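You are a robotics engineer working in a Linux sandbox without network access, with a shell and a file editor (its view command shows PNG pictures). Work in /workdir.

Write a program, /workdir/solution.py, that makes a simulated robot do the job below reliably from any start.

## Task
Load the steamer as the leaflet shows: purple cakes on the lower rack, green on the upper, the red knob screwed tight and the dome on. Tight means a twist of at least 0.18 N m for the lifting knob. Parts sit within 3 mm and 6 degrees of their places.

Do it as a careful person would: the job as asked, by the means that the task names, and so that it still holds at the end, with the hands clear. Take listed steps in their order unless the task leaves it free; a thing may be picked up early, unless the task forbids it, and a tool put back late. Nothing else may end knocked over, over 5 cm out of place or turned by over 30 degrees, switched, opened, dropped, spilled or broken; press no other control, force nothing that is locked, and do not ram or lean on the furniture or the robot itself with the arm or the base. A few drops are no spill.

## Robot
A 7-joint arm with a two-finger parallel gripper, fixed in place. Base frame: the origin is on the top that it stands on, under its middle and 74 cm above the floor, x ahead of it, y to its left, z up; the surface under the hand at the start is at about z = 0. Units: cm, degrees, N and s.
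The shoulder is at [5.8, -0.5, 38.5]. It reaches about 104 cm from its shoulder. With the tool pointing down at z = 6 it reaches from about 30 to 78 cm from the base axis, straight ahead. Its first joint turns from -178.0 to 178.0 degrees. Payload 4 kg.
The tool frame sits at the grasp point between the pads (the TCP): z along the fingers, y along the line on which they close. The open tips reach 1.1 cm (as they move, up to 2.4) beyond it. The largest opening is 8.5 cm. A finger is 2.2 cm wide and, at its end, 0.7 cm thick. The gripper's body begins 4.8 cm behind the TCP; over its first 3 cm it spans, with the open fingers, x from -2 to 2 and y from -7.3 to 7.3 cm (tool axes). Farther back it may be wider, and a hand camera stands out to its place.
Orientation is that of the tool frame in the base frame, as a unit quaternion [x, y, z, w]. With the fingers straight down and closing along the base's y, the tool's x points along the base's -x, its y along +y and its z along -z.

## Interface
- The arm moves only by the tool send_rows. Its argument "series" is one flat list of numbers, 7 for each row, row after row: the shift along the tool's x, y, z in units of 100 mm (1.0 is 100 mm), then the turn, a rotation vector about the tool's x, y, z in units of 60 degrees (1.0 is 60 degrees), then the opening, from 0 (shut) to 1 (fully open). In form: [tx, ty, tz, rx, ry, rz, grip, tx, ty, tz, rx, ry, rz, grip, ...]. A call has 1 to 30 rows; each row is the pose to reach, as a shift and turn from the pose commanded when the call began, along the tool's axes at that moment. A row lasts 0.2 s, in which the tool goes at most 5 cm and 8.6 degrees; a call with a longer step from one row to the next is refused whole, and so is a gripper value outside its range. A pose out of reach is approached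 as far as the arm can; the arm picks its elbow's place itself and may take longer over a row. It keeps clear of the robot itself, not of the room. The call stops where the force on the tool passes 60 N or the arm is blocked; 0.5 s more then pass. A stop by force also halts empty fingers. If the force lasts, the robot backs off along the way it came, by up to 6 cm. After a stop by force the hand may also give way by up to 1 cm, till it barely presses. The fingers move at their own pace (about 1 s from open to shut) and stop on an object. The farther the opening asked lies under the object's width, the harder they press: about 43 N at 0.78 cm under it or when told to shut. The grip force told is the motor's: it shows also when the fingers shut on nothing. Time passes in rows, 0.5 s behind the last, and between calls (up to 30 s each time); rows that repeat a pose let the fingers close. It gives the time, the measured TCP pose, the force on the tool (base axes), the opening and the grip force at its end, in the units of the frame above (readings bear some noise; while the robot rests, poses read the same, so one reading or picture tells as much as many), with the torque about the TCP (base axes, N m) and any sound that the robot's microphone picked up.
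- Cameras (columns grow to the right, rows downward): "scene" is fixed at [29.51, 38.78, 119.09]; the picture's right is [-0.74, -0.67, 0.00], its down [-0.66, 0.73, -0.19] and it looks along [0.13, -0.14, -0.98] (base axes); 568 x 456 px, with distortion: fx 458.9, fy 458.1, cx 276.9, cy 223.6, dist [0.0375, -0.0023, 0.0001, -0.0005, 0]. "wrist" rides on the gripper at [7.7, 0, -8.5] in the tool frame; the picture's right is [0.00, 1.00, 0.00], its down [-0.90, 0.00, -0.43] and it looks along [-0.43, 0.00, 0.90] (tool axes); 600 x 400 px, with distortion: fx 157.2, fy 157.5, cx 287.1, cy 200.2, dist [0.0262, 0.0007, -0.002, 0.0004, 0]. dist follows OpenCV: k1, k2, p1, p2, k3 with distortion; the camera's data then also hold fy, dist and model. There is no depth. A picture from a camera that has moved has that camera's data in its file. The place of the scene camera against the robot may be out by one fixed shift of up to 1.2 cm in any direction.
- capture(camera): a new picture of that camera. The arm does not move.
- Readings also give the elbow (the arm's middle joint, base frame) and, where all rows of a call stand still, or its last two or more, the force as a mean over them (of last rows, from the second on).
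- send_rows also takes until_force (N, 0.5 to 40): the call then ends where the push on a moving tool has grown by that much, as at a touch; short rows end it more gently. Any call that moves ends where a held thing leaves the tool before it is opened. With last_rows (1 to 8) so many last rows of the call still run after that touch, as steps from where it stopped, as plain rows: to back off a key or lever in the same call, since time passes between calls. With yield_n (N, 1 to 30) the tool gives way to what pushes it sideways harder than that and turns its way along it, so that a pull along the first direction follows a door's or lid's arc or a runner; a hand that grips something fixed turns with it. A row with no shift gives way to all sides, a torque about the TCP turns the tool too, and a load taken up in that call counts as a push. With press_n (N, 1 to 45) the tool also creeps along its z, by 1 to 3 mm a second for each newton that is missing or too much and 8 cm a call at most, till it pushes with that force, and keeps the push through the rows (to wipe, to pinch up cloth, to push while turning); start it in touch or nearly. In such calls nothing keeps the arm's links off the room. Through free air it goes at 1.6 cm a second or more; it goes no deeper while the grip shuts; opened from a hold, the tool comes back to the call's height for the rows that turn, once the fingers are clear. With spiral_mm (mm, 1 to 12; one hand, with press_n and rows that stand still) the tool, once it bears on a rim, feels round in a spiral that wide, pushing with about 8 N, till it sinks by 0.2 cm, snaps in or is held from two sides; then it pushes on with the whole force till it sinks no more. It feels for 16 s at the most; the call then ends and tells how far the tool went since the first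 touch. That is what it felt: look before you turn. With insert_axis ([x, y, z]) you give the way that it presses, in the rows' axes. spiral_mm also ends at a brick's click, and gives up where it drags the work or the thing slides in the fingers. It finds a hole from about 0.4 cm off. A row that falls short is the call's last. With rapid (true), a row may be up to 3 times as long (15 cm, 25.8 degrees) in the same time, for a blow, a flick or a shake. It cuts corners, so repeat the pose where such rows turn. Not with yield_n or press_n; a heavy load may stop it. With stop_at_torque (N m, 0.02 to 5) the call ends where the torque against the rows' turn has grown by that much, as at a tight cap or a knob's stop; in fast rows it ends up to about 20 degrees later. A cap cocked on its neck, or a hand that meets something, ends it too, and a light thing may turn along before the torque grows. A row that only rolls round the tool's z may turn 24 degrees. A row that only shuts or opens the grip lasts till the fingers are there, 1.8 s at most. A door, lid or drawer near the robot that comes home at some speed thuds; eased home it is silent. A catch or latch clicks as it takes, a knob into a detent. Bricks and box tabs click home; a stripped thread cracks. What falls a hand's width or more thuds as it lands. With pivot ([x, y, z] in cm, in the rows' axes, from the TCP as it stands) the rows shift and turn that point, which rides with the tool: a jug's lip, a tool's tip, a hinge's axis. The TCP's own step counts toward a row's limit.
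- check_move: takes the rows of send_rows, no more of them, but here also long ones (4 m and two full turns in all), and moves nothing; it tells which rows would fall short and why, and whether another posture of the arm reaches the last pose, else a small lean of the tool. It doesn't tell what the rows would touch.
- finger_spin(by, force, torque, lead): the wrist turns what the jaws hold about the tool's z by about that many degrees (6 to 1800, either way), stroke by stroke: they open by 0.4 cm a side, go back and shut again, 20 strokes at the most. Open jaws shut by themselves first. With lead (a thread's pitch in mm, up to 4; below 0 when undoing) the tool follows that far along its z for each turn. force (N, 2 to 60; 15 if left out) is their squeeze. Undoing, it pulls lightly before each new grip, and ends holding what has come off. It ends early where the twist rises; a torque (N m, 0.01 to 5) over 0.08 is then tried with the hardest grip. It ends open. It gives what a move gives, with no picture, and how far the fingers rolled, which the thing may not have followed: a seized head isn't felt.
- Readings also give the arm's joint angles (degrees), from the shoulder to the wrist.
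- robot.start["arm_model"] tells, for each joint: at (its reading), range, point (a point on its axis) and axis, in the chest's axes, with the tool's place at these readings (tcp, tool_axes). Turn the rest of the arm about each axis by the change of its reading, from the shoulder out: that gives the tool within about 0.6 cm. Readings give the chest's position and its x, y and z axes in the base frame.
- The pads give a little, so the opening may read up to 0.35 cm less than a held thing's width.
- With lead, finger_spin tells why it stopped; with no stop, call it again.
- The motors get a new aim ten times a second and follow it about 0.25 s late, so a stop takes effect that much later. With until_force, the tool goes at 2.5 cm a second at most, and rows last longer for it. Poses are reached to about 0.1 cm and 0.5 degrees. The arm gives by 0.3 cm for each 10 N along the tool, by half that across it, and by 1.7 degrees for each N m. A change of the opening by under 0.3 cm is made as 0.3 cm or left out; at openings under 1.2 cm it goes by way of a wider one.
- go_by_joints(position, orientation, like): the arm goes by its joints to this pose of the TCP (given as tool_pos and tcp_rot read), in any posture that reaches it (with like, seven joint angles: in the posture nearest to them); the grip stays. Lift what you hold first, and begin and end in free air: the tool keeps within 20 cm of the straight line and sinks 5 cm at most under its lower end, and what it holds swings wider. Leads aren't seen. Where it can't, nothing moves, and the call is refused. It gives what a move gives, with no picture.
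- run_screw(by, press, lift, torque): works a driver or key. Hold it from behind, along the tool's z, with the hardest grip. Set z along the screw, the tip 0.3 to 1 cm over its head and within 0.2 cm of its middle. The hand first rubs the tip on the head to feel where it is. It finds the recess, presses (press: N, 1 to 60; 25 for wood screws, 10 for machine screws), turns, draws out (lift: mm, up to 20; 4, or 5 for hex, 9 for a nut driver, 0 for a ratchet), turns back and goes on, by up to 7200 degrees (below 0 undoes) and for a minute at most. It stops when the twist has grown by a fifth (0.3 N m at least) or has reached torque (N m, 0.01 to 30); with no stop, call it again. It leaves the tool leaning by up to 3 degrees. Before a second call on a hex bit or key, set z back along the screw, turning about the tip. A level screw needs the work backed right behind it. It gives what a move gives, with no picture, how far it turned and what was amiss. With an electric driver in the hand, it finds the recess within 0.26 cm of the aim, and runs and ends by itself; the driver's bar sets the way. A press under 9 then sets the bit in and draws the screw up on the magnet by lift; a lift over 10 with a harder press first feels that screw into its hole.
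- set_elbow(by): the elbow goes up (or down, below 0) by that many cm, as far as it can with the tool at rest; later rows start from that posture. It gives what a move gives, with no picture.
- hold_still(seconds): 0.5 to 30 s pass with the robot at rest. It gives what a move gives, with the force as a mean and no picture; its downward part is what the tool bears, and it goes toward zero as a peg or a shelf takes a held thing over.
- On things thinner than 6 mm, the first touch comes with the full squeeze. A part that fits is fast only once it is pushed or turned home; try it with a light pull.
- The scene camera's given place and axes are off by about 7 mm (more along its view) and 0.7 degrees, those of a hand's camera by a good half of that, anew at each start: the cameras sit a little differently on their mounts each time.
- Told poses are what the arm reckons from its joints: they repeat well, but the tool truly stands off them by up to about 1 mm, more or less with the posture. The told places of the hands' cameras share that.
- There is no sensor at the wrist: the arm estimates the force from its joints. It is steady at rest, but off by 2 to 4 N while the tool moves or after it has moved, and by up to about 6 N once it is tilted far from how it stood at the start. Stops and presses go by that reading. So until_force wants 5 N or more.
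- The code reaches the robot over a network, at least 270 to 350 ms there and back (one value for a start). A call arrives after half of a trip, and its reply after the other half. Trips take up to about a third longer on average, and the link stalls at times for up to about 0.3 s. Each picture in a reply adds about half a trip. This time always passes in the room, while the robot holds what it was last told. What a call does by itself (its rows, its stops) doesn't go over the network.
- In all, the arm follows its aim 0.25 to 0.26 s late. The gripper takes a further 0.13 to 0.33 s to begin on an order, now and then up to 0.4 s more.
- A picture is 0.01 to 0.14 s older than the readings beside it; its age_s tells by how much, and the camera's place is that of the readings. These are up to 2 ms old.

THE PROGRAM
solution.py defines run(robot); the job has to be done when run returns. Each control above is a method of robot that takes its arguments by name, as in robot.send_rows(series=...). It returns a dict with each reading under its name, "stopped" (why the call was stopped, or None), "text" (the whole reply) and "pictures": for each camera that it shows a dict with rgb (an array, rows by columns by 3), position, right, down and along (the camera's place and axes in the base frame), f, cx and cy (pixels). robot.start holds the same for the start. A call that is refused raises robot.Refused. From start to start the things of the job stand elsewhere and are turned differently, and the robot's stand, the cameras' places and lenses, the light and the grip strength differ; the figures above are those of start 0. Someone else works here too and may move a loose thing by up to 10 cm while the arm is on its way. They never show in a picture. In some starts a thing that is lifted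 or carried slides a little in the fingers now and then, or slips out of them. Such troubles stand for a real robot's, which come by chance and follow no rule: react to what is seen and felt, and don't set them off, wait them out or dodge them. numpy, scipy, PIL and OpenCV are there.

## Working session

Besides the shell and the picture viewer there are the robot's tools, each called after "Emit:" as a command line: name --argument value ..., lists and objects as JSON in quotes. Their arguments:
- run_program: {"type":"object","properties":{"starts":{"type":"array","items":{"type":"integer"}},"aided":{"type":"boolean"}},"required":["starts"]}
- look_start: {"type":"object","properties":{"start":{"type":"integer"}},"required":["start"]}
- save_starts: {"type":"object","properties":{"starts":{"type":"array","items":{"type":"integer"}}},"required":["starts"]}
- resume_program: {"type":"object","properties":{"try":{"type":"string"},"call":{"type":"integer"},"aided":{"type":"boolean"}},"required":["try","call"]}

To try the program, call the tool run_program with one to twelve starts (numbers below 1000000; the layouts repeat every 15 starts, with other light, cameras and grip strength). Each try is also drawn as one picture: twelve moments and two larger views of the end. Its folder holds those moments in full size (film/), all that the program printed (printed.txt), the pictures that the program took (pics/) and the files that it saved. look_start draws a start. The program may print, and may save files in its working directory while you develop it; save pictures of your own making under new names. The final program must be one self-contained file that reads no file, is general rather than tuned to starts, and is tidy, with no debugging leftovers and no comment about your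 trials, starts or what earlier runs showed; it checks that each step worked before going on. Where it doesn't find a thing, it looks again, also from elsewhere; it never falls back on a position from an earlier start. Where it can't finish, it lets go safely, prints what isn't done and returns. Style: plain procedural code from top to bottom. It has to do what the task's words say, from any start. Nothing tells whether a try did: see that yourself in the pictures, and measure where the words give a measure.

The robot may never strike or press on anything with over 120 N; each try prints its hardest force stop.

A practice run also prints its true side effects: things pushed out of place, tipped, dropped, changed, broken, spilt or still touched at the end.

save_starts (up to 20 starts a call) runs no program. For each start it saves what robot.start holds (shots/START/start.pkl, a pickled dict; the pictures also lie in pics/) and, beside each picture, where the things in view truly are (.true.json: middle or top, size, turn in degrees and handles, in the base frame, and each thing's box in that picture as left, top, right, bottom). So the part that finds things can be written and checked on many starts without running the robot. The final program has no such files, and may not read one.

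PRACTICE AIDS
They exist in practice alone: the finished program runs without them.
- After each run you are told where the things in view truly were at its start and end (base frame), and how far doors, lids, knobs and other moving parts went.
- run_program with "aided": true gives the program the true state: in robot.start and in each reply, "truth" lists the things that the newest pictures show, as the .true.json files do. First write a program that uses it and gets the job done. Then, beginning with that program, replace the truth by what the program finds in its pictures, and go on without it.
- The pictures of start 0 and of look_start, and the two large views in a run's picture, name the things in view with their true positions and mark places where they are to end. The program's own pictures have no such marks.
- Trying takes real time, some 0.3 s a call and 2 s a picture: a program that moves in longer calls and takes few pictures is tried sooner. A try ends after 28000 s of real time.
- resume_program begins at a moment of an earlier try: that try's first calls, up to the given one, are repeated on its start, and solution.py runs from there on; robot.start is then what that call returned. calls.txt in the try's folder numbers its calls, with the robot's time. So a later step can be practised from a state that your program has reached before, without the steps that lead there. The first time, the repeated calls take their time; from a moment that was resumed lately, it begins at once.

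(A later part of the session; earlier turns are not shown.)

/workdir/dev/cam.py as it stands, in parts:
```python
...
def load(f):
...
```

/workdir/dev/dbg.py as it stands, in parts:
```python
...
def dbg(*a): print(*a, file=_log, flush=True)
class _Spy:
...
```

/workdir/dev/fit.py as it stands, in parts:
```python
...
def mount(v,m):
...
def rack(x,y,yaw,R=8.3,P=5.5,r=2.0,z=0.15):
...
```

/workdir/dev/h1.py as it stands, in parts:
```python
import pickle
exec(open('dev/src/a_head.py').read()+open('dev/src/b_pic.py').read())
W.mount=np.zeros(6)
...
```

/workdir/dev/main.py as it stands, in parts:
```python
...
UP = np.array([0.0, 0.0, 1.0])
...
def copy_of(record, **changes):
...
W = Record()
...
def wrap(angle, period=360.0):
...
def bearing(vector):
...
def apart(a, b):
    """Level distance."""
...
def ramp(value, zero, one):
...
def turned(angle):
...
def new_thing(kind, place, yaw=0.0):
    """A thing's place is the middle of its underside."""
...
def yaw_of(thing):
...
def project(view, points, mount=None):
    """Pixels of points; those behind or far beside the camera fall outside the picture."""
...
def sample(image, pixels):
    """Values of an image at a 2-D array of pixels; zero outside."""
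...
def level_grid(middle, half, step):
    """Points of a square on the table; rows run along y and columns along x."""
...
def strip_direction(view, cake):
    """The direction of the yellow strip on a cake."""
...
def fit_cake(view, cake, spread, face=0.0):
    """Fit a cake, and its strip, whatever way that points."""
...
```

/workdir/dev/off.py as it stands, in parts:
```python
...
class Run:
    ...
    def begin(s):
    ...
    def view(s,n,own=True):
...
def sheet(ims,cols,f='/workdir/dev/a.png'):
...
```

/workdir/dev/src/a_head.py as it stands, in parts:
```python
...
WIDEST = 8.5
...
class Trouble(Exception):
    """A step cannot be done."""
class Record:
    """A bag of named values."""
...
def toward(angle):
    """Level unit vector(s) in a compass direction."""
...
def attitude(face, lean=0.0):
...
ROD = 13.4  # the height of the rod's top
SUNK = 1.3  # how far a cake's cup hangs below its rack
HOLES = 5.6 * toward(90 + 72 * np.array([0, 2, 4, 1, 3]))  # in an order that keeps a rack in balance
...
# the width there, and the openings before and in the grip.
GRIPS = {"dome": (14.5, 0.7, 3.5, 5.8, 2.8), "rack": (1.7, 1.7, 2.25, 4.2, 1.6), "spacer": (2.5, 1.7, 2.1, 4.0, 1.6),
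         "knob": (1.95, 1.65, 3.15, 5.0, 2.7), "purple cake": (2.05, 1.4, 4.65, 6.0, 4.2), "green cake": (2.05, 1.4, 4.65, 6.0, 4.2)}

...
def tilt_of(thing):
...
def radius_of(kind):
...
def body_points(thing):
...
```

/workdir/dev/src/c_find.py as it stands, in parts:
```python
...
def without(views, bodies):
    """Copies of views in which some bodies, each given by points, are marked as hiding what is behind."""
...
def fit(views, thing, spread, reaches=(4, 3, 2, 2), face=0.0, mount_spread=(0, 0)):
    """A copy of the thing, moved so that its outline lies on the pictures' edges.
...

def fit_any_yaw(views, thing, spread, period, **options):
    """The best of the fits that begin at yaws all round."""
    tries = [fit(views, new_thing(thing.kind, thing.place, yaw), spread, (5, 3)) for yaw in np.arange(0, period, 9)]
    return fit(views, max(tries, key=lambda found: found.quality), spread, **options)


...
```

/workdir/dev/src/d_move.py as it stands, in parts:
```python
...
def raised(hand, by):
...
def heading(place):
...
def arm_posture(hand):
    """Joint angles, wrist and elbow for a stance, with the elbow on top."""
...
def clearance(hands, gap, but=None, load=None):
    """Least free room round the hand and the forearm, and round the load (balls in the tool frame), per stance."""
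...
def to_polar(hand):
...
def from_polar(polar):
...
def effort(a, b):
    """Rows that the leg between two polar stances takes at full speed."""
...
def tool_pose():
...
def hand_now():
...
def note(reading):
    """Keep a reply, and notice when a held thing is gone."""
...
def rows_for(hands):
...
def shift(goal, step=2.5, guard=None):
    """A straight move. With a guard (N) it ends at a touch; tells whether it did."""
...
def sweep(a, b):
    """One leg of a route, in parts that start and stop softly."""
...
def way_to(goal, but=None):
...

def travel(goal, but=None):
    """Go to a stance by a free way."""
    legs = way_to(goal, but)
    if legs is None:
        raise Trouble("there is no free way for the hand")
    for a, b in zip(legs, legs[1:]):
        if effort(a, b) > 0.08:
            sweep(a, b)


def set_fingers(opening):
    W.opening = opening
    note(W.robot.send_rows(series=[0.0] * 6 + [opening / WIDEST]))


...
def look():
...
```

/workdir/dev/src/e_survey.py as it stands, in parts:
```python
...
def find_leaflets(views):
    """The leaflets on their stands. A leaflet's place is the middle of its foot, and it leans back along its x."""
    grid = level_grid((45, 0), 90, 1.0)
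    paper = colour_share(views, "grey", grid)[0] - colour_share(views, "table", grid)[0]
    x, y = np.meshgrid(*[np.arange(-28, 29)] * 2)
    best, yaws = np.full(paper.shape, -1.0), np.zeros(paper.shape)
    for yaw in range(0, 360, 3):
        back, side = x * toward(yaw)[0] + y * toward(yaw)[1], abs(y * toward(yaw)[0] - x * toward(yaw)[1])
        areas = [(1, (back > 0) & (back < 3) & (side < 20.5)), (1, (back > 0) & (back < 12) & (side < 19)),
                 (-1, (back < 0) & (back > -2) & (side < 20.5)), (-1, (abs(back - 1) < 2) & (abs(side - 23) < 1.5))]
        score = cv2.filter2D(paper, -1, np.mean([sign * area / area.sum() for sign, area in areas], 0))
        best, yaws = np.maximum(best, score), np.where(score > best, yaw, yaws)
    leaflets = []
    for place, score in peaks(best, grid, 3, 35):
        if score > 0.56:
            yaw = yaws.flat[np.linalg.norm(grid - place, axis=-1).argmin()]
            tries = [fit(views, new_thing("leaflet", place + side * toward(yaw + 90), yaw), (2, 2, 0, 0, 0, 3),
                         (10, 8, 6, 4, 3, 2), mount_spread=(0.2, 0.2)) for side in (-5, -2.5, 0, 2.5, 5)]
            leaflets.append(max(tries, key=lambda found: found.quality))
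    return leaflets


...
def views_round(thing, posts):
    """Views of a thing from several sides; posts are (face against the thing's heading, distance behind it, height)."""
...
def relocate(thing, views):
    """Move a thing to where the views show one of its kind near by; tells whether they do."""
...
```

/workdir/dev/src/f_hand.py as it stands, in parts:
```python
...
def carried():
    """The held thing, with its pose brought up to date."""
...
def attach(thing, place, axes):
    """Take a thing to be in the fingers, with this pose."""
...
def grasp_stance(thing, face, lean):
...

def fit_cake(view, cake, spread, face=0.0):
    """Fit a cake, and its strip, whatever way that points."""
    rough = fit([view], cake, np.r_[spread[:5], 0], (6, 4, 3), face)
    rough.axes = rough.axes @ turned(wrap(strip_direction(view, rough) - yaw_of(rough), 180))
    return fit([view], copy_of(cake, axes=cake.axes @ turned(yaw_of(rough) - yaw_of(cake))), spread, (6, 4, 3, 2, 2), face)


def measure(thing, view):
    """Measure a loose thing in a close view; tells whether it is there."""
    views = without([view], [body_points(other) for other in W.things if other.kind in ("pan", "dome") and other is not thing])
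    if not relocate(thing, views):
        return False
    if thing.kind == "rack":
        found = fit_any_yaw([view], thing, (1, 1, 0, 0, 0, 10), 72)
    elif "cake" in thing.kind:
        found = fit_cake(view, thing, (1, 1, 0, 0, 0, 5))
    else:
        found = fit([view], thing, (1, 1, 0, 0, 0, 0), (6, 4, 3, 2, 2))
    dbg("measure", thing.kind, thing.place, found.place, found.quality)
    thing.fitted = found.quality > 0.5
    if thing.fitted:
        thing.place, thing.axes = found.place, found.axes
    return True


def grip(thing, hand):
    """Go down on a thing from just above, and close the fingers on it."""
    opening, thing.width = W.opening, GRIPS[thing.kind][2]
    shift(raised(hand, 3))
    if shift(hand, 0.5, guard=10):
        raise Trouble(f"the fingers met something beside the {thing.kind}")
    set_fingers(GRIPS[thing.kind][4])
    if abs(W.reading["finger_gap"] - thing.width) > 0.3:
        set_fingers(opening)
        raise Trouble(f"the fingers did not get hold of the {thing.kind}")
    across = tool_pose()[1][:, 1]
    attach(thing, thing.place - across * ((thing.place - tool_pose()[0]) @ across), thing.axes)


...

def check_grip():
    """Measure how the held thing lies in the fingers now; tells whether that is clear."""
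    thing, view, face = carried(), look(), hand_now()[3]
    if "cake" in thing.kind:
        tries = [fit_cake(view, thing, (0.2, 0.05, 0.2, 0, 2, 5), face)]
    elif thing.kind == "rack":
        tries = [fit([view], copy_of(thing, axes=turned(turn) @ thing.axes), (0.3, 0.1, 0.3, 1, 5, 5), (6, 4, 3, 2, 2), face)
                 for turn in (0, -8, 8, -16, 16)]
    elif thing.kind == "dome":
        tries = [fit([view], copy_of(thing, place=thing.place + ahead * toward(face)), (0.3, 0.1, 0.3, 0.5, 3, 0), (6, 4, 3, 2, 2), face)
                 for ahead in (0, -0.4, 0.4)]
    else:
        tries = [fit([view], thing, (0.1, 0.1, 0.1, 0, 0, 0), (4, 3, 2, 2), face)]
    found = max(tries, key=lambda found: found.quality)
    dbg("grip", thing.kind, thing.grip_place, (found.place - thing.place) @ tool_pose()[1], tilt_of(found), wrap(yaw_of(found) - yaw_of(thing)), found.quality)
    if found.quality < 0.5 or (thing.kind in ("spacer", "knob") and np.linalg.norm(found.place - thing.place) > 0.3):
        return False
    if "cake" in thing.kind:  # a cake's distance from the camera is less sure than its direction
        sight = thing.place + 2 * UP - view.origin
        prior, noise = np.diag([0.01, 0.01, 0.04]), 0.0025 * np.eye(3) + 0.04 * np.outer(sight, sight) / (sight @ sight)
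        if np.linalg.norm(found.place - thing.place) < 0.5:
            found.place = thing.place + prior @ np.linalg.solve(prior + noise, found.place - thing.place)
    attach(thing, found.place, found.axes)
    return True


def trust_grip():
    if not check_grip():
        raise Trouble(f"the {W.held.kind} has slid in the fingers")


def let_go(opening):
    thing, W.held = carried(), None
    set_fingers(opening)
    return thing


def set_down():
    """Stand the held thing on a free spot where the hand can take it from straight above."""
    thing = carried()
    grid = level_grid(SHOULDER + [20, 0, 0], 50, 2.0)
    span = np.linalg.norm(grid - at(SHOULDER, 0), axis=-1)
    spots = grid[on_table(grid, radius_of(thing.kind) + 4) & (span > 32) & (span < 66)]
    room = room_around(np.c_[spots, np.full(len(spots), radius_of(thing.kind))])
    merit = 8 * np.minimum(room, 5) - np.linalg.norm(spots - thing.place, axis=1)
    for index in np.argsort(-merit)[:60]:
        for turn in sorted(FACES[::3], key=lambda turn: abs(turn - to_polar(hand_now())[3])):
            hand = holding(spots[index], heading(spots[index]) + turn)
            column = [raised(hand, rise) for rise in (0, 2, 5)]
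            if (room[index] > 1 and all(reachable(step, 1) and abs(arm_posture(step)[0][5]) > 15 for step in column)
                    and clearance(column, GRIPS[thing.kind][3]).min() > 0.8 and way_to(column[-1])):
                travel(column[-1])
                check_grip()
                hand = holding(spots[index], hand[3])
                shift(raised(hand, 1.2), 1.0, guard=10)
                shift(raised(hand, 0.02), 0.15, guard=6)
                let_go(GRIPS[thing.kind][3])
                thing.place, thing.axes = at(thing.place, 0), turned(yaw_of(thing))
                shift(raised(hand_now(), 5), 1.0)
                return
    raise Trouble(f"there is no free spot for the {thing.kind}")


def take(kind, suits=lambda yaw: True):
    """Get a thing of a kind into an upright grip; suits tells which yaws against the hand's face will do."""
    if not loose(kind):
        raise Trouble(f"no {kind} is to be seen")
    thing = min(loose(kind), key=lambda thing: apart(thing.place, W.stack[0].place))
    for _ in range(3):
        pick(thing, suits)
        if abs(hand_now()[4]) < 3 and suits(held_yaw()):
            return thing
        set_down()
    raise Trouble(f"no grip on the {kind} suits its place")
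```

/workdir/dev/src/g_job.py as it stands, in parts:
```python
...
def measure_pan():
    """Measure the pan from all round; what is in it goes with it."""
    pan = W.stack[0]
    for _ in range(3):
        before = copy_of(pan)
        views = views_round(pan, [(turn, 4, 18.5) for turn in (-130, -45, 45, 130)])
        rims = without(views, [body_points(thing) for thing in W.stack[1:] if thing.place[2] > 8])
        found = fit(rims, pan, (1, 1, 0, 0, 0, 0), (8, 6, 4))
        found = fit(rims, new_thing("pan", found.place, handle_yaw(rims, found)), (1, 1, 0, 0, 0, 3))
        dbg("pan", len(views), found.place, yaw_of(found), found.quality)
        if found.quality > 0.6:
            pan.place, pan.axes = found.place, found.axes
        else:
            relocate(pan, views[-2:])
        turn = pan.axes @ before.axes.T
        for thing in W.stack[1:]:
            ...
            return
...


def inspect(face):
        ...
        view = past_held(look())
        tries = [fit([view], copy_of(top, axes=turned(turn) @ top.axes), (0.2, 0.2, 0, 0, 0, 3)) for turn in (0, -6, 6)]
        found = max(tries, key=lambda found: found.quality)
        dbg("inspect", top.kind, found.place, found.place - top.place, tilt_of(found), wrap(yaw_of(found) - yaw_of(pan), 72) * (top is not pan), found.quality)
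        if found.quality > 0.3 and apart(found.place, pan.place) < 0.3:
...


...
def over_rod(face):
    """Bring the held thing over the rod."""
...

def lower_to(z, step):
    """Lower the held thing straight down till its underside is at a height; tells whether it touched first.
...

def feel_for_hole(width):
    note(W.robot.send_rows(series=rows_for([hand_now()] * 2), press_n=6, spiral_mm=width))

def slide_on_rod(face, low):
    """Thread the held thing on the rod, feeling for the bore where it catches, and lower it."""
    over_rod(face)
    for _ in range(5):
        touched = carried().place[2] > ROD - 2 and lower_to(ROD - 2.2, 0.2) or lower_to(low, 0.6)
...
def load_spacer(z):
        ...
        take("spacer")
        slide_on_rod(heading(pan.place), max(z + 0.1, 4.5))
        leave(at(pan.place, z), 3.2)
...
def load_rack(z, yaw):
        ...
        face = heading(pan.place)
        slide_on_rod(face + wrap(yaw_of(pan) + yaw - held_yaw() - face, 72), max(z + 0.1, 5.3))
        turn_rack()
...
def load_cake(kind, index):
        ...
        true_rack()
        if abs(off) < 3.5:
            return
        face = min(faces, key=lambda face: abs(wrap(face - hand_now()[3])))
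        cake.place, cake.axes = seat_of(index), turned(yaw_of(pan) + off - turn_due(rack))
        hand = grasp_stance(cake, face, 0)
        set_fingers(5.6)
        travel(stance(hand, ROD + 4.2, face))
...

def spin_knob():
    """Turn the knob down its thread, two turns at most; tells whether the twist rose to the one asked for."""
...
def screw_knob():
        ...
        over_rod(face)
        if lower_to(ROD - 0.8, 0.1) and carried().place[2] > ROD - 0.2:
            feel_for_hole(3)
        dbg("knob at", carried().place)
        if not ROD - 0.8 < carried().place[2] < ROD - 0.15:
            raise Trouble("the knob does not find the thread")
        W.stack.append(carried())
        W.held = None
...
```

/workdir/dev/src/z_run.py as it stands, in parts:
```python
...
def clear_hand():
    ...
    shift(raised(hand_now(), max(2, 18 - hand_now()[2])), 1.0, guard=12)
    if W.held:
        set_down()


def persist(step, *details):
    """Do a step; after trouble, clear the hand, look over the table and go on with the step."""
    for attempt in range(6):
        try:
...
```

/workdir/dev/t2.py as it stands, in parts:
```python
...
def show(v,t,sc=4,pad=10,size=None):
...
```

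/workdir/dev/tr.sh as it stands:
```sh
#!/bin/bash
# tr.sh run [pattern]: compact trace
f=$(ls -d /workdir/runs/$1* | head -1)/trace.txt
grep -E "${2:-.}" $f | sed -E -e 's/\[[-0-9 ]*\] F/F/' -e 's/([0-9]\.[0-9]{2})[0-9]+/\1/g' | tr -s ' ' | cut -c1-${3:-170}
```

View /workdir/dev/a.png

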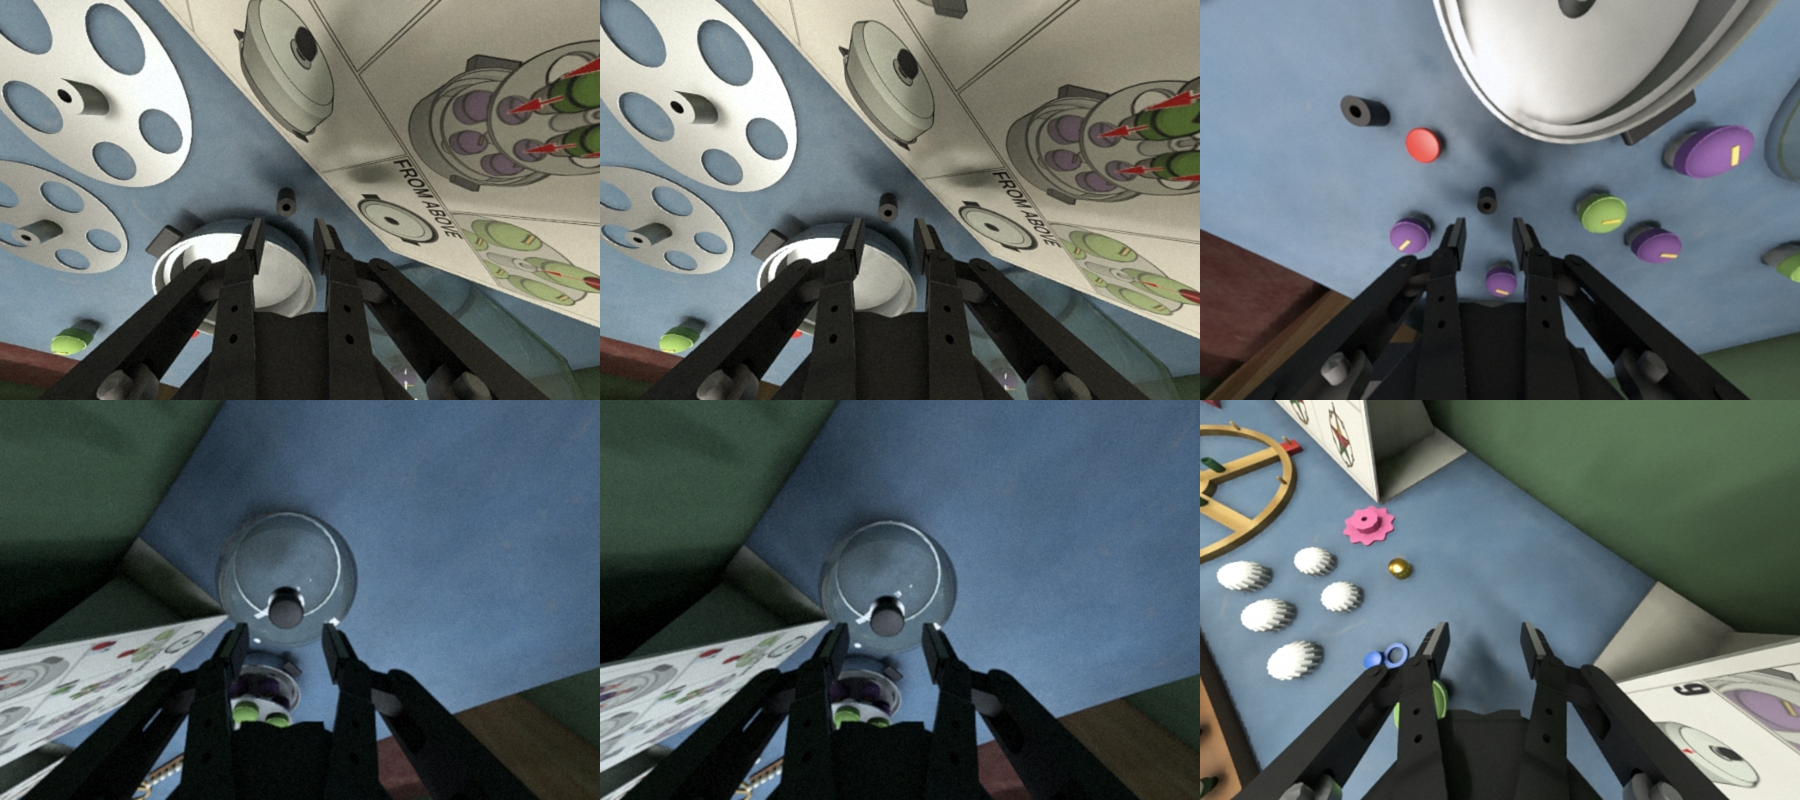

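```bash
cd /workdir/dev; cat > q5.py <<'F'
from p4 import *
import pickle
D=[]
for d in sorted(glob.glob('/workdir/runs/021*')+glob.glob('/workdir/runs/019*')):
    r=Run(os.path.basename(d));r.begin();P=list(r.pics.items());last=None
    for k,(n,p) in enumerate(P):
        w=p['who']
        if 'load_cake' not in w or not p['truth']: continue
        kind='held' if 'seat_cake' in w else 'table' if 'pick>look' in w else 'seated' if 'seat_cake' in P[k-1][1]['who'] and 'inspect' in w else None
        if not kind: continue
        v=r.view(n);ref=v.hand[:3] if kind!='seated' else np.array(P[k-1][1]['reading']['tool_pos'])-[0,0,6]
        C=[t for t in v.truth if 'cake' in t['name']]
        if not C: continue
        t=min(C,key=lambda t:np.linalg.norm(np.array(t['centre'])-ref))
        if apart(t['centre'],ref)>1.5 or t['tilt']>1 or abs(v.hand[4])>3: continue
        th=new_thing(' '.join(t['name'].split()[:2]),np.array(t['centre'])-[0,0,1.9],t['yaw'])
        c=project(v,th.place+3*UP).round().astype(int)
        v.colours={'table':v.colours['table'].astype(np.float16)};v.smooth=v.smooth.astype(np.float16);v.clear=v.clear.astype(np.uint8);v.truth=None
        D.append((kind,d[-2:],v,th,W.mount.copy()))
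pickle.dump(D,open('/tmp/cakes.pkl','wb'));print(len(D))
F
python3 q5.py; cat > q6.py <<'F'
from p4 import *
import pickle
D=pickle.load(open('/tmp/cakes.pkl','rb'))
def prep(v):
    v=copy_of(v);v.colours={'table':v.colours['table'].astype(np.float32)};v.smooth=v.smooth.astype(np.float32);v.clear=v.clear.astype(np.float32);return v
def strip2(view,cake,z=3.85,lo=.3,hi=.7):
    grid = level_grid((0, 0), 1.3, 0.04)
    grid = grid[(abs(grid[...,0])<1.25)&(abs(grid[...,1])<0.5)]
    red = sample(view.smooth, project(view, cake.place + (grid + z * UP) @ cake.axes.T)[None])[0] @ [1, -0.5, -0.5]
    weight = ramp(red, *(np.median(red) + np.array([lo, hi]) * (red.max() - np.median(red) + 1e-3))) + 1e-9
    along = np.linalg.eigh(np.cov(grid[:, :2].T, aweights=weight))[1][:, 1]
    return bearing(cake.axes[:, :2] @ along)
if __name__=='__main__':
  R={};bad=[]
  for kind,s,v,th,m in D:
    W.mount=m;v=prep(v)
    sp={'held':(0.2,0.05,0.2,0,2,5),'table':(1,1,0,0,0,5),'seated':(.3,.3,.1,0,0,5)}[kind]
    f=fit_cake(v,th,sp,v.hand[3]*(kind=='held'));g=copy_of(f,axes=turned(yaw_of(f)))
    e=[wrap(x-yaw_of(th),180) for x in (yaw_of(f),strip_direction(v,f),strip2(v,f),strip2(v,g),strip2(v,th),strip2(v,g,lo=.1,hi=.9))]
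    R.setdefault((kind,th.kind),[]).append(e+[wrap(yaw_of(th)-v.hand[3],180)])
    if abs(e[0])>2.6: bad.append(show(v,f,size=300,pad=5));print(kind,s,v.n,np.round(e,1))
  for k,e in sorted(R.items()):
    e=np.array(e);print(k,len(e),'rms',np.sqrt((e[:,:-1]**2).mean(0)),'max',abs(e[:,:-1]).max(0),'sin2',np.linalg.lstsq(np.c_[np.sin(np.radians(2*e[:,-1])),np.cos(np.radians(2*e[:,-1])),np.ones(len(e))],e[:,[0,3]],rcond=None)[0].T.ravel())
  sheet(bad[:18],6)
F
python3 q6.py
```

```text
532
held 10 209 [-2.9 -3.3 -3.3 -3.2 -3.2 -3.3]
held 11 324 [-2.8  0.4  0.5  0.5  0.4  0.2]
held 17 180 [3.2 1.4 1.5 1.4 1.5 1.5]
held 18 313 [2.7 1.3 1.6 1.7 1.7 1.8]
held 18 529 [2.7 1.3 1.1 1.1 1.2 1.2]
held 25 450 [3.2 1.3 0.4 0.6 0.  0.3]
('held', 'green cake') 91 rms [1.12 0.83 1.08 1.19 1.02 1.19] max [3.25 1.8  6.34 6.38 4.31 5.03] sin2 [-0.57  0.48  0.03 -0.82  0.23  0.11]
('held', 'purple cake') 91 rms [0.9  0.86 1.27 1.37 1.4  1.48] max [3.17 3.26 6.61 6.96 8.95 7.14] sin2 [-0.21 -0.15 -0.03 -1.06 -0.2  -0.13]
('seated', 'green cake') 82 rms [0.8  0.89 0.91 0.91 0.9  0.94] max [2.31 3.84 3.86 3.86 3.83 4.  ] sin2 [ 0.06 -0.03  0.09  0.3   0.13 -0.03]
('seated', 'purple cake') 85 rms [0.86 0.76 0.75 0.75 0.75 0.78] max [2.14 1.85 1.78 1.78 1.8  2.05] sin2 [ 0.19 -0.18 -0.01  0.35 -0.2   0.08]
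('table', 'green cake') 90 rms [0.87 0.79 0.79 0.79 0.78 0.8 ] max [2.52 2.87 2.88 2.88 2.85 2.8 ] sin2 [-0.07  0.06  0.02 -0.52  0.17 -0.02]
('table', 'purple cake') 93 rms [0.85 0.79 0.78 0.78 0.77 0.8 ] max [2.58 2.19 2.27 2.27 2.23 2.17] sin2 [-0.03  0.02  0.1  -0.34 -0.1   0.03]
```

```bash
cd /workdir/dev/src; cat > ../ed.py <<'F'
def sub(f,a,b):
    f='/workdir/dev/src/'+f;s=open(f).read(); assert s.count(a)==1,(f,a,s.count(a)); open(f,'w').write(s.replace(a,b))
def between(f,a,b,new):
    f='/workdir/dev/src/'+f;s=open(f).read();i=s.index(a);j=s.index(b,i+1) if b else len(s);open(f,'w').write(s[:i]+new+s[j:])
F
cd ..; python3 - <<'F'
from ed import *
sub('a_head.py','''"rack": (1.7, 1.7, 2.25, 4.2, 1.6), "spacer": (2.5, 1.7, 2.1, 4.0, 1.6),
         "knob": (1.95, 1.65,''','''"rack": (1.7, 1.4, 2.25, 4.2, 1.6), "spacer": (2.3, 1.3, 2.1, 4.0, 1.6),
         "knob": (1.95, 1.2,''')
between('d_move.py','def travel(','def set_fingers','''def follow(goal, but=None):
    legs = way_to(goal, but)
    if legs is None:
        raise Trouble("there is no free way for the hand")
    for a, b in zip(legs, legs[1:]):
        if effort(a, b) > 0.08:
            sweep(a, b)


def wrist_flipped():
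    return not W.held and abs(W.reading["joint angles"][4]) > 100


def unflip_wrist():
    """Bring the wrist back to its usual posture, high over the table where there is most room."""
    now = to_polar(hand_now())
    goals = [from_polar([54, angle, 37, 0, 38]) for angle in range(-90, 91, 15)]
    goal = max(goals, key=lambda goal: min(clearance([goal], WIDEST)[0], 9) - abs(heading(goal) - now[1]) / 30)
    follow(from_polar([44, heading(goal), 33, *now[3:]]))
    note(W.robot.go_by_joints(position=goal[:3].tolist(), orientation=Rotation.from_matrix(attitude(*goal[3:])).as_quat().tolist(),
                              like=arm_posture(goal)[0].tolist()))


def travel(goal, but=None):
    """Go to a stance by a free way; an upright hand arrives with the wrist in its usual posture."""
    follow(goal, but)
    if abs(goal[4]) < 5 and wrist_flipped():
        unflip_wrist()
        follow(goal, but)


''')
sub('z_run.py','''    if W.held:
        set_down()


def persist''','''    if W.held:
        set_down()
    if wrist_flipped():
        unflip_wrist()


def persist''')
between('f_hand.py','def fit_cake(','def grip(','''def fit_cake(view, cake, spread, face=0.0):
    """Fit a cake, and its strip, whatever way that points."""
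    rough = fit([view], cake, np.r_[spread[:5], 0], (6, 4, 3), face)
    rough.axes = rough.axes @ turned(wrap(strip_direction(view, rough) - yaw_of(rough), 180))
    found = fit([view], copy_of(cake, axes=cake.axes @ turned(yaw_of(rough) - yaw_of(cake))), spread, (6, 4, 3, 2, 2), face)
    found.axes = found.axes @ turned(wrap(strip_direction(view, found) - yaw_of(found), 180) / 2)
    return found


def best_of(fits):
    return max(fits, key=lambda found: found.quality)


def measure(thing, view):
    """Measure a loose thing in a close view; tells whether it is there."""
    views = without([view], [body_points(other) for other in W.things if other.kind in ("pan", "dome") and other is not thing])
    if not relocate(thing, views):
        return False
    guesses = [copy_of(thing, place=thing.place + ahead * toward(view.hand[3])) for ahead in (0, -0.6, 0.6, -1.2, 1.2)]
    if thing.kind == "rack":
        found = fit_any_yaw([view], thing, (1, 1, 0, 0, 0, 10), 72)
    elif "cake" in thing.kind:
        found = best_of(fit_cake(view, guess, (1, 1, 0, 0, 0, 5)) for guess in guesses[:3])
    else:
        found = best_of(fit([view], guess, (1, 1, 0, 0, 0, 0), (6, 4, 3, 2, 2)) for guess in guesses)
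    dbg("measure", thing.kind, thing.place, found.place, found.quality)
    thing.fitted = found.quality > 0.5
    if thing.fitted:
        thing.place, thing.axes = found.place, found.axes
    return True


''')
between('f_hand.py','def check_grip(','def trust_grip','''def check_grip():
    """Measure how the held thing lies in the fingers now; tells whether that is clear."""
    thing, view, face = carried(), look(), hand_now()[3]
    sunk = [copy_of(thing, place=thing.place - by * UP) for by in (0, 0.4, 0.8)]
    if "cake" in thing.kind:
        found = best_of(fit_cake(view, guess, (0.2, 0.05, 0.2, 0, 2, 5), face) for guess in sunk)
    elif thing.kind == "rack":
        found = best_of(fit([view], copy_of(guess, axes=turned(turn) @ thing.axes), (0.3, 0.1, 0.3, 1, 5, 5), (6, 4, 3, 2, 2), face)
                        for guess in sunk for turn in (0, -8, 8, -16, 16))
    elif thing.kind == "dome":
        found = best_of(fit([view], copy_of(guess, place=guess.place + ahead * toward(face)), (0.3, 0.1, 0.3, 0.5, 3, 0), (6, 4, 3, 2, 2), face)
                        for guess in sunk for ahead in (0, -0.4, 0.4))
    else:
        found = best_of(fit([view], guess, (0.1, 0.1, 0.2, 0, 0, 0), (4, 3, 2, 2), face) for guess in sunk)
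    dbg("grip", thing.kind, thing.grip_place, (found.place - thing.place) @ tool_pose()[1], tilt_of(found), wrap(yaw_of(found) - yaw_of(thing)), found.quality)
    if found.quality < 0.5:
        return False
    if radius_of(thing.kind) < 3:  # a small thing's distance shows poorly, and it is likeliest to have slid straight down
        sight = thing.place + 2 * UP - view.origin
        prior, noise = np.diag([0.07, 0.07, 0.3]) ** 2, 0.04 ** 2 * np.eye(3) + 0.25 ** 2 * np.outer(sight, sight) / (sight @ sight)
        found.place = thing.place + prior @ np.linalg.solve(prior + noise, found.place - thing.place)
    attach(thing, found.place, found.axes)
    return True


''')
s=open('src/g_job.py').read();i=s.index('def lower_to');j=s.index('def feel_for_hole');lt=s[i:j];open('src/g_job.py','w').write(s[:i]+s[j:])
sub('f_hand.py','def let_go(',lt+'def let_go(')
sub('f_hand.py','''                shift(raised(hand, 1.2), 1.0, guard=10)
                shift(raised(hand, 0.02), 0.15, guard=6)
''','''                shift(raised(hand, 1.2), 1.0, guard=10)
                lower_to(-0.1, 0.15)
''')
sub('g_job.py','''        views = views_round(pan, [(turn, 4, 18.5) for turn in (-130, -45, 45, 130)])
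        rims = without(views, [body_points(thing) for thing in W.stack[1:] if thing.place[2] > 8])
''','''        high = [body_points(thing) for thing in W.stack[1:] if thing.place[2] > 8]
        views = views_round(pan, [(turn, -6 if high else 4, 19.5 if high else 18.5) for turn in (-130, -45, 45, 130)])
        rims = without(views, high)
''')
sub('g_job.py','''        if found.quality > 0.6:
            pan.place, pan.axes = found.place, found.axes
        else:
''','''        if found.quality > 0.5:
            pan.place, pan.axes = found.place, found.axes
        elif not high:
''')
sub('g_job.py','''        if found.quality > 0.6:
            return''','''        if found.quality > 0.5:
            return''')
sub('g_job.py','''        tries = [fit([view], copy_of(top, axes=turned(turn) @ top.axes), (0.2, 0.2, 0, 0, 0, 3)) for turn in (0, -6, 6)]
        found = max(tries, key=lambda found: found.quality)
''','''        found = best_of(fit([view], copy_of(top, axes=turned(turn) @ top.axes), (0.2, 0.2, 0, 0, 0, 3)) for turn in (0, -6, 6))
''')
sub('g_job.py','''def slide_on_rod(face, low):
    """Thread the held thing on the rod, feeling for the bore where it catches, and lower it."""
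    over_rod(face)
''','''def slide_on_rod(face, z):
    """Thread the held thing on the rod, feeling for the bore where it catches, and lower it toward its seat's height.

    It goes no lower than keeps the gripper's body off the rod's top.
    """
    over_rod(face)
    low = max(z + 0.1, ROD - 4.7 - W.held.grip_place[2])
''')
sub('g_job.py','max(z + 0.1, 4.5))','z)')
sub('g_job.py','max(z + 0.1, 5.3))','z)')
sub('g_job.py','''        if abs(off) < 3.5:
            return
''','''        if abs(off) < limit:
            return
''')
sub('g_job.py','''    for _ in range(3):
        cake, view = W.stack[-1]''','''    for limit in (4, 4.5, 5):
        cake, view = W.stack[-1]''')
sub('g_job.py','hand = grasp_stance(cake, face, 0)\n','hand = raised(grasp_stance(cake, face, 0), 0.45)\n')
sub('g_job.py','''        if lower_to(ROD - 0.8, 0.1) and carried().place[2] > ROD - 0.2:
            feel_for_hole(3)
        dbg("knob at", carried().place)
        if not ROD - 0.8 < carried().place[2] < ROD - 0.15:
            raise Trouble("the knob does not find the thread")
''','''        start_thread()
''')
sub('g_job.py','def spin_knob():','''def start_thread():
    """Set the held knob on the rod and give it a part of a turn, till a light pull shows that the thread has it."""
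    for width in (0, 3, 4):
        if not lower_to(ROD - 1.2, 0.1):
            break
        if width:
            feel_for_hole(width)
        dbg("knob at", carried().place)
        note(W.robot.send_rows(series=rows_for([hand_now() - [0, 0, 0, turn, 0] for turn in range(5, 41, 5)]), press_n=5))
        low = hand_now()
        note(W.robot.send_rows(series=rows_for([raised(low, rise) for rise in (0.2, 0.4, 0.6, 0.6)])))
        dbg("pull", hand_now()[2] - low[2], W.reading["contact_force"])
        if hand_now()[2] < low[2] + 0.3:
            note(W.robot.send_rows(series=[0, 0, 0.05, 0, 0, 0, W.opening / WIDEST]))
            return
    raise Trouble("the knob does not find the thread")


def spin_knob():''')
sub('c_find.py','''    tries = [fit(views, new_thing(thing.kind, thing.place, yaw), spread, (5, 3)) for yaw in np.arange(0, period, 9)]
    return fit(views, max(tries, key=lambda found: found.quality), spread, **options)
''','''    rough = best_of(fit(views, new_thing(thing.kind, thing.place, yaw), spread, (5, 3)) for yaw in np.arange(0, period, 9))
    return fit(views, rough, spread, **options)
''')
sub('f_hand.py','''def best_of(fits):
    return max(fits, key=lambda found: found.quality)


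''','')
sub('c_find.py','def fit_any_yaw','''def best_of(fits):
    return max(fits, key=lambda found: found.quality)


def fit_any_yaw''')
sub('e_survey.py','''            tries = [fit(views, new_thing("leaflet", place + side * toward(yaw + 90), yaw), (2, 2, 0, 0, 0, 3),
                         (10, 8, 6, 4, 3, 2), mount_spread=(0.2, 0.2)) for side in (-5, -2.5, 0, 2.5, 5)]
            leaflets.append(max(tries, key=lambda found: found.quality))
''','''            guesses = [new_thing("leaflet", place + side * toward(yaw + 90), yaw) for side in (-5, -2.5, 0, 2.5, 5)]
            leaflets.append(best_of(fit(views, guess, (2, 2, 0, 0, 0, 3), (10, 8, 6, 4, 3, 2), mount_spread=(0.2, 0.2))
                                    for guess in guesses))
''')
F
cat >> dbg.py <<'F'
_states = {}
_persist = persist
def persist(step, *details):
    _states[W.robot.n] = _pk.dumps(_plain({k: v for k, v in vars(W).items() if k not in ('robot', 'reading', 'views')}))
    dbg('STEP', W.robot.n, step.__name__, *details)
    _pk.dump(_states, open('states.pkl', 'wb'))
    return _persist(step, *details)
def _plain(d):
    ids = {}
    def go(x):
        if isinstance(x, Record):
            if id(x) not in ids: ids[id(x)] = {'__rec__': 1, **{k: go(v) for k, v in vars(x).items()}}
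            return ids[id(x)]
        return [go(y) for y in x] if isinstance(x, list) else x
    return {k: go(v) for k, v in d.items()}
def _restore(blob):
    ids = {}
    def go(x):
        if isinstance(x, dict) and '__rec__' in x:
            if id(x) not in ids: ids[id(x)] = Record(**{k: go(v) for k, v in x.items() if k != '__rec__'})
            return ids[id(x)]
        return [go(y) for y in x] if isinstance(x, list) else x
    vars(W).update({k: go(v) for k, v in _pk.loads(blob).items()})
F
cat > exp_knob.py <<'F'


def run(robot):
    spy = _Spy(robot)
    W.robot, W.reading, W.opening, W.held = spy, robot.start, 2.7, None
    W.mount = np.array(MOUNT); W.tint = TINT; W.walls = []; W.leaflets = []; W.clutter = np.zeros((0, 4))
    pan = new_thing('pan', (32.0, -37.11, 0), 180); rack = new_thing('rack', (32, -37.11, 10.1), 144); rack.cakes = 5
    W.stack = [pan, rack] + [new_thing('green cake', rack.place + rack.axes @ (h - SUNK * UP)) for h in HOLES]; W.things = list(W.stack)
    knob = new_thing('knob', tool_pose()[0] - 3.55 * UP); knob.width = 3.15; attach(knob, knob.place, knob.axes)
    def t(r): print(r, hand_now(), W.reading['contact_force'], round(W.reading['clock'], 1))
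    h0 = hand_now(); t('start')
    try:
        for dx, dy in ((0, 0), (0.3, 0.1), (-0.1, 0.15)):
            shift(h0 + [dx, dy, 0.3, 0, 0], 0.5); check_grip(); t('above')
            start_thread(); t('caught')
            shift(hand_now() + [0, 0, 0.15, wrap(h0[3] + 20 - hand_now()[3]), 0]); t('undone')
            shift(raised(hand_now(), 1.0), 0.2, guard=10); t('lifted')
        shift(raised(hand_now(), 1.5))
        measure_pan()
    finally:
        _pk.dump(dict(pics=spy.pics, start={k: v for k, v in robot.start.items()}), open('log.pkl', 'wb'))
F
./mk.sh; cd /workdir; python3 - <<'F'
import pickle
p=pickle.load(open('runs/021_start21/log.pkl','rb'))['pics'][409]
open('solution.py','a').write('\nMOUNT=%r;TINT=%r\n'%(p['mount'].tolist(),[float(x) for x in p['tint']])+open('dev/exp_knob.py').read())
F
```

```text
1470 dev/main.py
undefined set() unused {'_restore'}
```

Emit:
resume_program --try "021_start21" --call 410 --aided true

```text
start 21: the program ran to its end; ended at 856 s after 38 calls; force stops 0; side effects: steamer knob is still touched; picture: runs/022_start21/film.png
truly, at the start (base frame, cm): spacer tube middle [39.7, -21.3, 1.6], turned -52.0 degrees; steaming rack middle [57.6, -25.2, 1.2], turned 177.0 degrees; purple cake cup middle [3.1, -26.0, 1.9], turned 85.0 degrees; purple cake cup middle [18.0, -22.0, 1.9], turned 115.0 degrees; purple cake cup middle [69.7, -41.5, 1.9], turned 158.0 degrees; purple cake cup middle [26.5, -12.1, 1.9], turned -111.0 degrees; purple cake cup middle [9.7, -30.3, 1.9], turned -2.0 degrees; spacer tube middle [33.0, -17.1, 1.6], turned -126.0 degrees; steaming rack middle [55.6, -44.8, 1.2], turned 180.0 degrees; green cake cup middle [49.9, -10.0, 1.9], turned 30.0 degrees;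 green cake cup middle [69.8, -49.5, 1.9], turned 21.0 degrees; green cake cup middle [-4.1, -24.8, 1.9], turned 12.0 degrees; green cake cup middle [10.0, -37.5, 1.9], turned 119.0 degrees; green cake cup middle [64.8, -11.4, 1.9], turned 10.0 degrees; glass dome middle [-1.0, -54.0, 7.6], turned -1.0 degrees; lifting knob middle [16.2, -48.4, 1.2], turned -88.0 degrees
truly, at the end (base frame, cm): steaming rack middle [32.1, -37.1, 11.2], turned 144.0 degrees; purple cake cup middle [28.8, -32.5, 5.3], turned -179.0 degrees; purple cake cup middle [37.4, -38.7, 5.3], turned -180.0 degrees; purple cake cup middle [35.3, -32.5, 5.3], turned 180.0 degrees; steaming rack middle [32.1, -37.0, 5.9], turned -180.0 degrees; green cake cup middle [28.7, -41.6, 10.7], turned 1.0 degrees; green cake cup middle [26.7, -35.4, 10.7], turned 2.0 degrees; green cake cup middle [37.4, -35.3, 10.7], turned 0.0 degrees; green cake cup middle [32.1, -31.5, 10.7], turned -179.0 degrees; green cake cup middle [35.3, -41.6, 10.7], turned 0.0 degrees; glass dome middle [-1.0, -54.0, 7.6], turned -1.0 degrees; lifting knob middle [33.5, -31.4, 17.1], turned 64.0 degrees; steamer pan middle [32.0, -37.0, 6.7], turned 180.0 degrees; leaflet middle [41.0, -64.7, 13.3], turned 180.0 degrees
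start [ 32.02 -37.02  17.62 245.09   0.32] [-0.9, 1.9, -0.5] 773.5
above [ 32.05 -37.04  17.95 245.09   0.47] [0.0, 2.5, -1.7] 774.6
caught [ 31.87 -37.1   17.04 204.71   0.22] [-1.1, 1.0, 2.7] 786.1
undone [ 31.99 -37.12  17.06 265.06   0.4 ] [-1.1, -2.6, -1.0] 789.2
lifted [ 32.   -37.03  18.02 265.54   0.09] [0.2, 1.0, -2.6] 791.3
above [ 32.31 -36.96  17.97 245.     0.28] [0.4, 0.4, -0.8] 793.0
caught [ 32.37 -36.98  17.31 204.96  -0.14] [0.6, 2.5, 3.4] 803.5
undone [ 32.37 -36.98  17.31 264.89  -0.15] [0.1, 1.2, 2.0] 806.6
lifted [ 32.35 -37.    18.19 264.73   0.01] [0.0, 1.4, -1.6] 808.7
above [ 31.94 -36.85  17.94 245.25   0.06] [1.4, 0.5, -0.5] 810.3
caught [ 31.95 -36.86  17.31 205.18   0.17] [0.8, 2.1, 4.2] 821.1
undone [ 31.99 -37.04  17.23 265.06   0.89] [1.0, -2.5, -2.0] 824.0
lifted [ 31.9  -36.84  18.2  265.06   0.49] [-0.1, 2.2, -1.3] 826.2
```

```bash
cd /workdir; dev/tr.sh 022 . 210 | grep -v sweep
```

```text
1 shift 1 t775 [ 32.05 -37.04 17.95 245.09 0.47] F [0.0, 2.5, -1.7] 3.12 17.7 
2 check_grip>look capture
 TRUTH held lifting knob [-0.17 0.02 2.75] tilt 0 yaw -11
grip knob [-0.02 0. 3.55] [-0.14 -0.03 0.54] 0.16 0.0 0.74
3 start_thread>lower_to>shift 19 {'until_force': 6} t779 [ 31.94 -37.18 17.06 245. 0.41] F [-1.3, 0.8, 1.0] 3.12 17.9 ['stopped in row 13: the force on the tool changed by as much as was asked; the commanded po
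4 start_thread>lower_to>shift 10 {'until_force': 6} t781 [ 31.95 -37.18 17.06 245. 0.41] F [-1.4, 0.9, 1.2] 3.12 18.1 ['stopped in row 5: the force on the tool changed by as much as was asked; the commanded pos
knob at [ 31.96 -37.19 13.14]
5 start_thread 8 {'press_n': 5} t783 [ 31.9 -37.13 17.05 205.18 0.36] F [-3.5, 0.4, 7.1] 3.12 17.9 
6 start_thread 4 t785 [ 31.87 -37.09 17.04 205.07 0.45] F [0.5, -1.5, -6.5] 3.12 17.8 
pull -0.01 [0.5, -1.5, -6.5]
7 start_thread 1 t786 [ 31.87 -37.1 17.04 204.71 0.22] F [-1.1, 1.0, 2.7] 3.12 17.7 
8 shift 11 t789 [ 31.99 -37.12 17.06 265.06 0.4 ] F [-1.1, -2.6, -1.0] 3.12 18.1 
9 shift 6 {'until_force': 10} t791 [ 32. -37.03 18.02 265.54 0.09] F [0.2, 1.0, -2.6] 3.12 17.8 
10 shift 4 t793 [ 32.31 -36.96 17.97 245. 0.28] F [0.4, 0.4, -0.8] 3.12 18.0 
11 check_grip>look capture
 TRUTH held lifting knob [-0.2 -0. 2.77] tilt 1 yaw -11
grip knob [-0.02 -0.01 3.92] [-0.18 -0.06 0.17] 0.16 0.0 0.77
12 start_thread>lower_to>shift 19 {'until_force': 6} t797 [ 32.37 -36.9 17.32 245.09 0.13] F [0.2, 1.5, 0.4] 3.12 17.9 ['stopped in row 11: the force on the tool changed by as much as was asked; the commanded p
13 start_thread>lower_to>shift 13 {'until_force': 6} t798 [ 32.3 -36.98 17.31 244.99 0.13] F [-0.1, 2.0, 0.0] 3.12 17.6 ['stopped in row 4: the force on the tool changed by as much as was asked; the commanded p
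knob at [ 32.36 -36.96 13.41]
14 start_thread 8 {'press_n': 5} t801 [ 32.37 -37.14 17.3 204.96 0.35] F [0.6, 0.6, 6.2] 3.12 18.0 
15 start_thread 4 t802 [ 32.33 -36.96 17.53 204.96 -0.02] F [-0.3, 0.5, -0.9] 3.12 18.0 
pull 0.23 [-0.3, 0.5, -0.9]
16 start_thread 1 t804 [ 32.37 -36.98 17.31 204.96 -0.14] F [0.6, 2.5, 3.4] 3.12 18.4 
17 shift 11 t807 [ 32.37 -36.98 17.31 264.89 -0.15] F [0.1, 1.2, 2.0] 3.12 17.9 
18 shift 6 {'until_force': 10} t809 [ 32.35 -37. 18.19 264.73 0.01] F [0.0, 1.4, -1.6] 3.12 18.1 
19 shift 4 t810 [ 31.94 -36.85 17.94 245.25 0.06] F [1.4, 0.5, -0.5] 3.12 17.9 
20 check_grip>look capture
 TRUTH held lifting knob [-0.16 0.01 2.74] tilt 1 yaw -11
grip knob [-0.06 -0.06 3.9 ] [-0.08 0.05 0.27] 0.25 0.0 0.75
21 start_thread>lower_to>shift 17 {'until_force': 6} t814 [ 31.88 -36.88 17.33 245.25 0.06] F [0.8, 1.5, 0.2] 3.12 18.1 ['stopped in row 11: the force on the tool changed by as much as was asked; the commanded 
22 start_thread>lower_to>shift 11 {'until_force': 6} t816 [ 31.89 -36.89 17.33 245.25 0.06] F [0.8, 2.1, 0.4] 3.12 18.4 ['stopped in row 4: the force on the tool changed by as much as was asked; the commanded p
knob at [ 31.94 -36.85 13.26]
23 start_thread 8 {'press_n': 5} t818 [ 32.01 -36.97 17.3 205.07 0.14] F [1.1, 1.1, 4.6] 3.12 18.3 
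24 start_thread 4 t820 [ 31.93 -36.85 17.54 205.29 0.17] F [0.8, 1.5, -1.3] 3.12 17.9 
pull 0.23 [0.8, 1.5, -1.3]
25 start_thread 1 t821 [ 31.95 -36.86 17.31 205.18 0.17] F [0.8, 2.1, 4.2] 3.12 18.4 
26 shift 10 t824 [ 31.99 -37.04 17.23 265.06 0.89] F [1.0, -2.5, -2.0] 3.12 17.8 
27 shift 6 {'until_force': 10} t826 [ 31.9 -36.84 18.2 265.06 0.49] F [-0.1, 2.2, -1.3] 3.12 17.9 
28 shift 1 t827 [ 31.94 -36.88 19.74 265.06 0.49] F [1.4, 0.6, -1.3] 3.12 18.0 
31 measure_pan>views_round>look capture
 TRUTH held lifting knob [-0.14 0.01 2.67] tilt 2 yaw -11
33 measure_pan>views_round>look capture
 TRUTH held lifting knob [-0.13 0.03 2.7 ] tilt 2 yaw -11
35 measure_pan>views_round>look capture
 TRUTH held lifting knob [-0.07 -0. 2.71] tilt 2 yaw -11
38 measure_pan>views_round>look capture
 TRUTH held lifting knob [-0.09 -0.01 2.66] tilt 2 yaw -11
pan 4 [ 32.03 -37.13 0. ] -179.46 0.74
```

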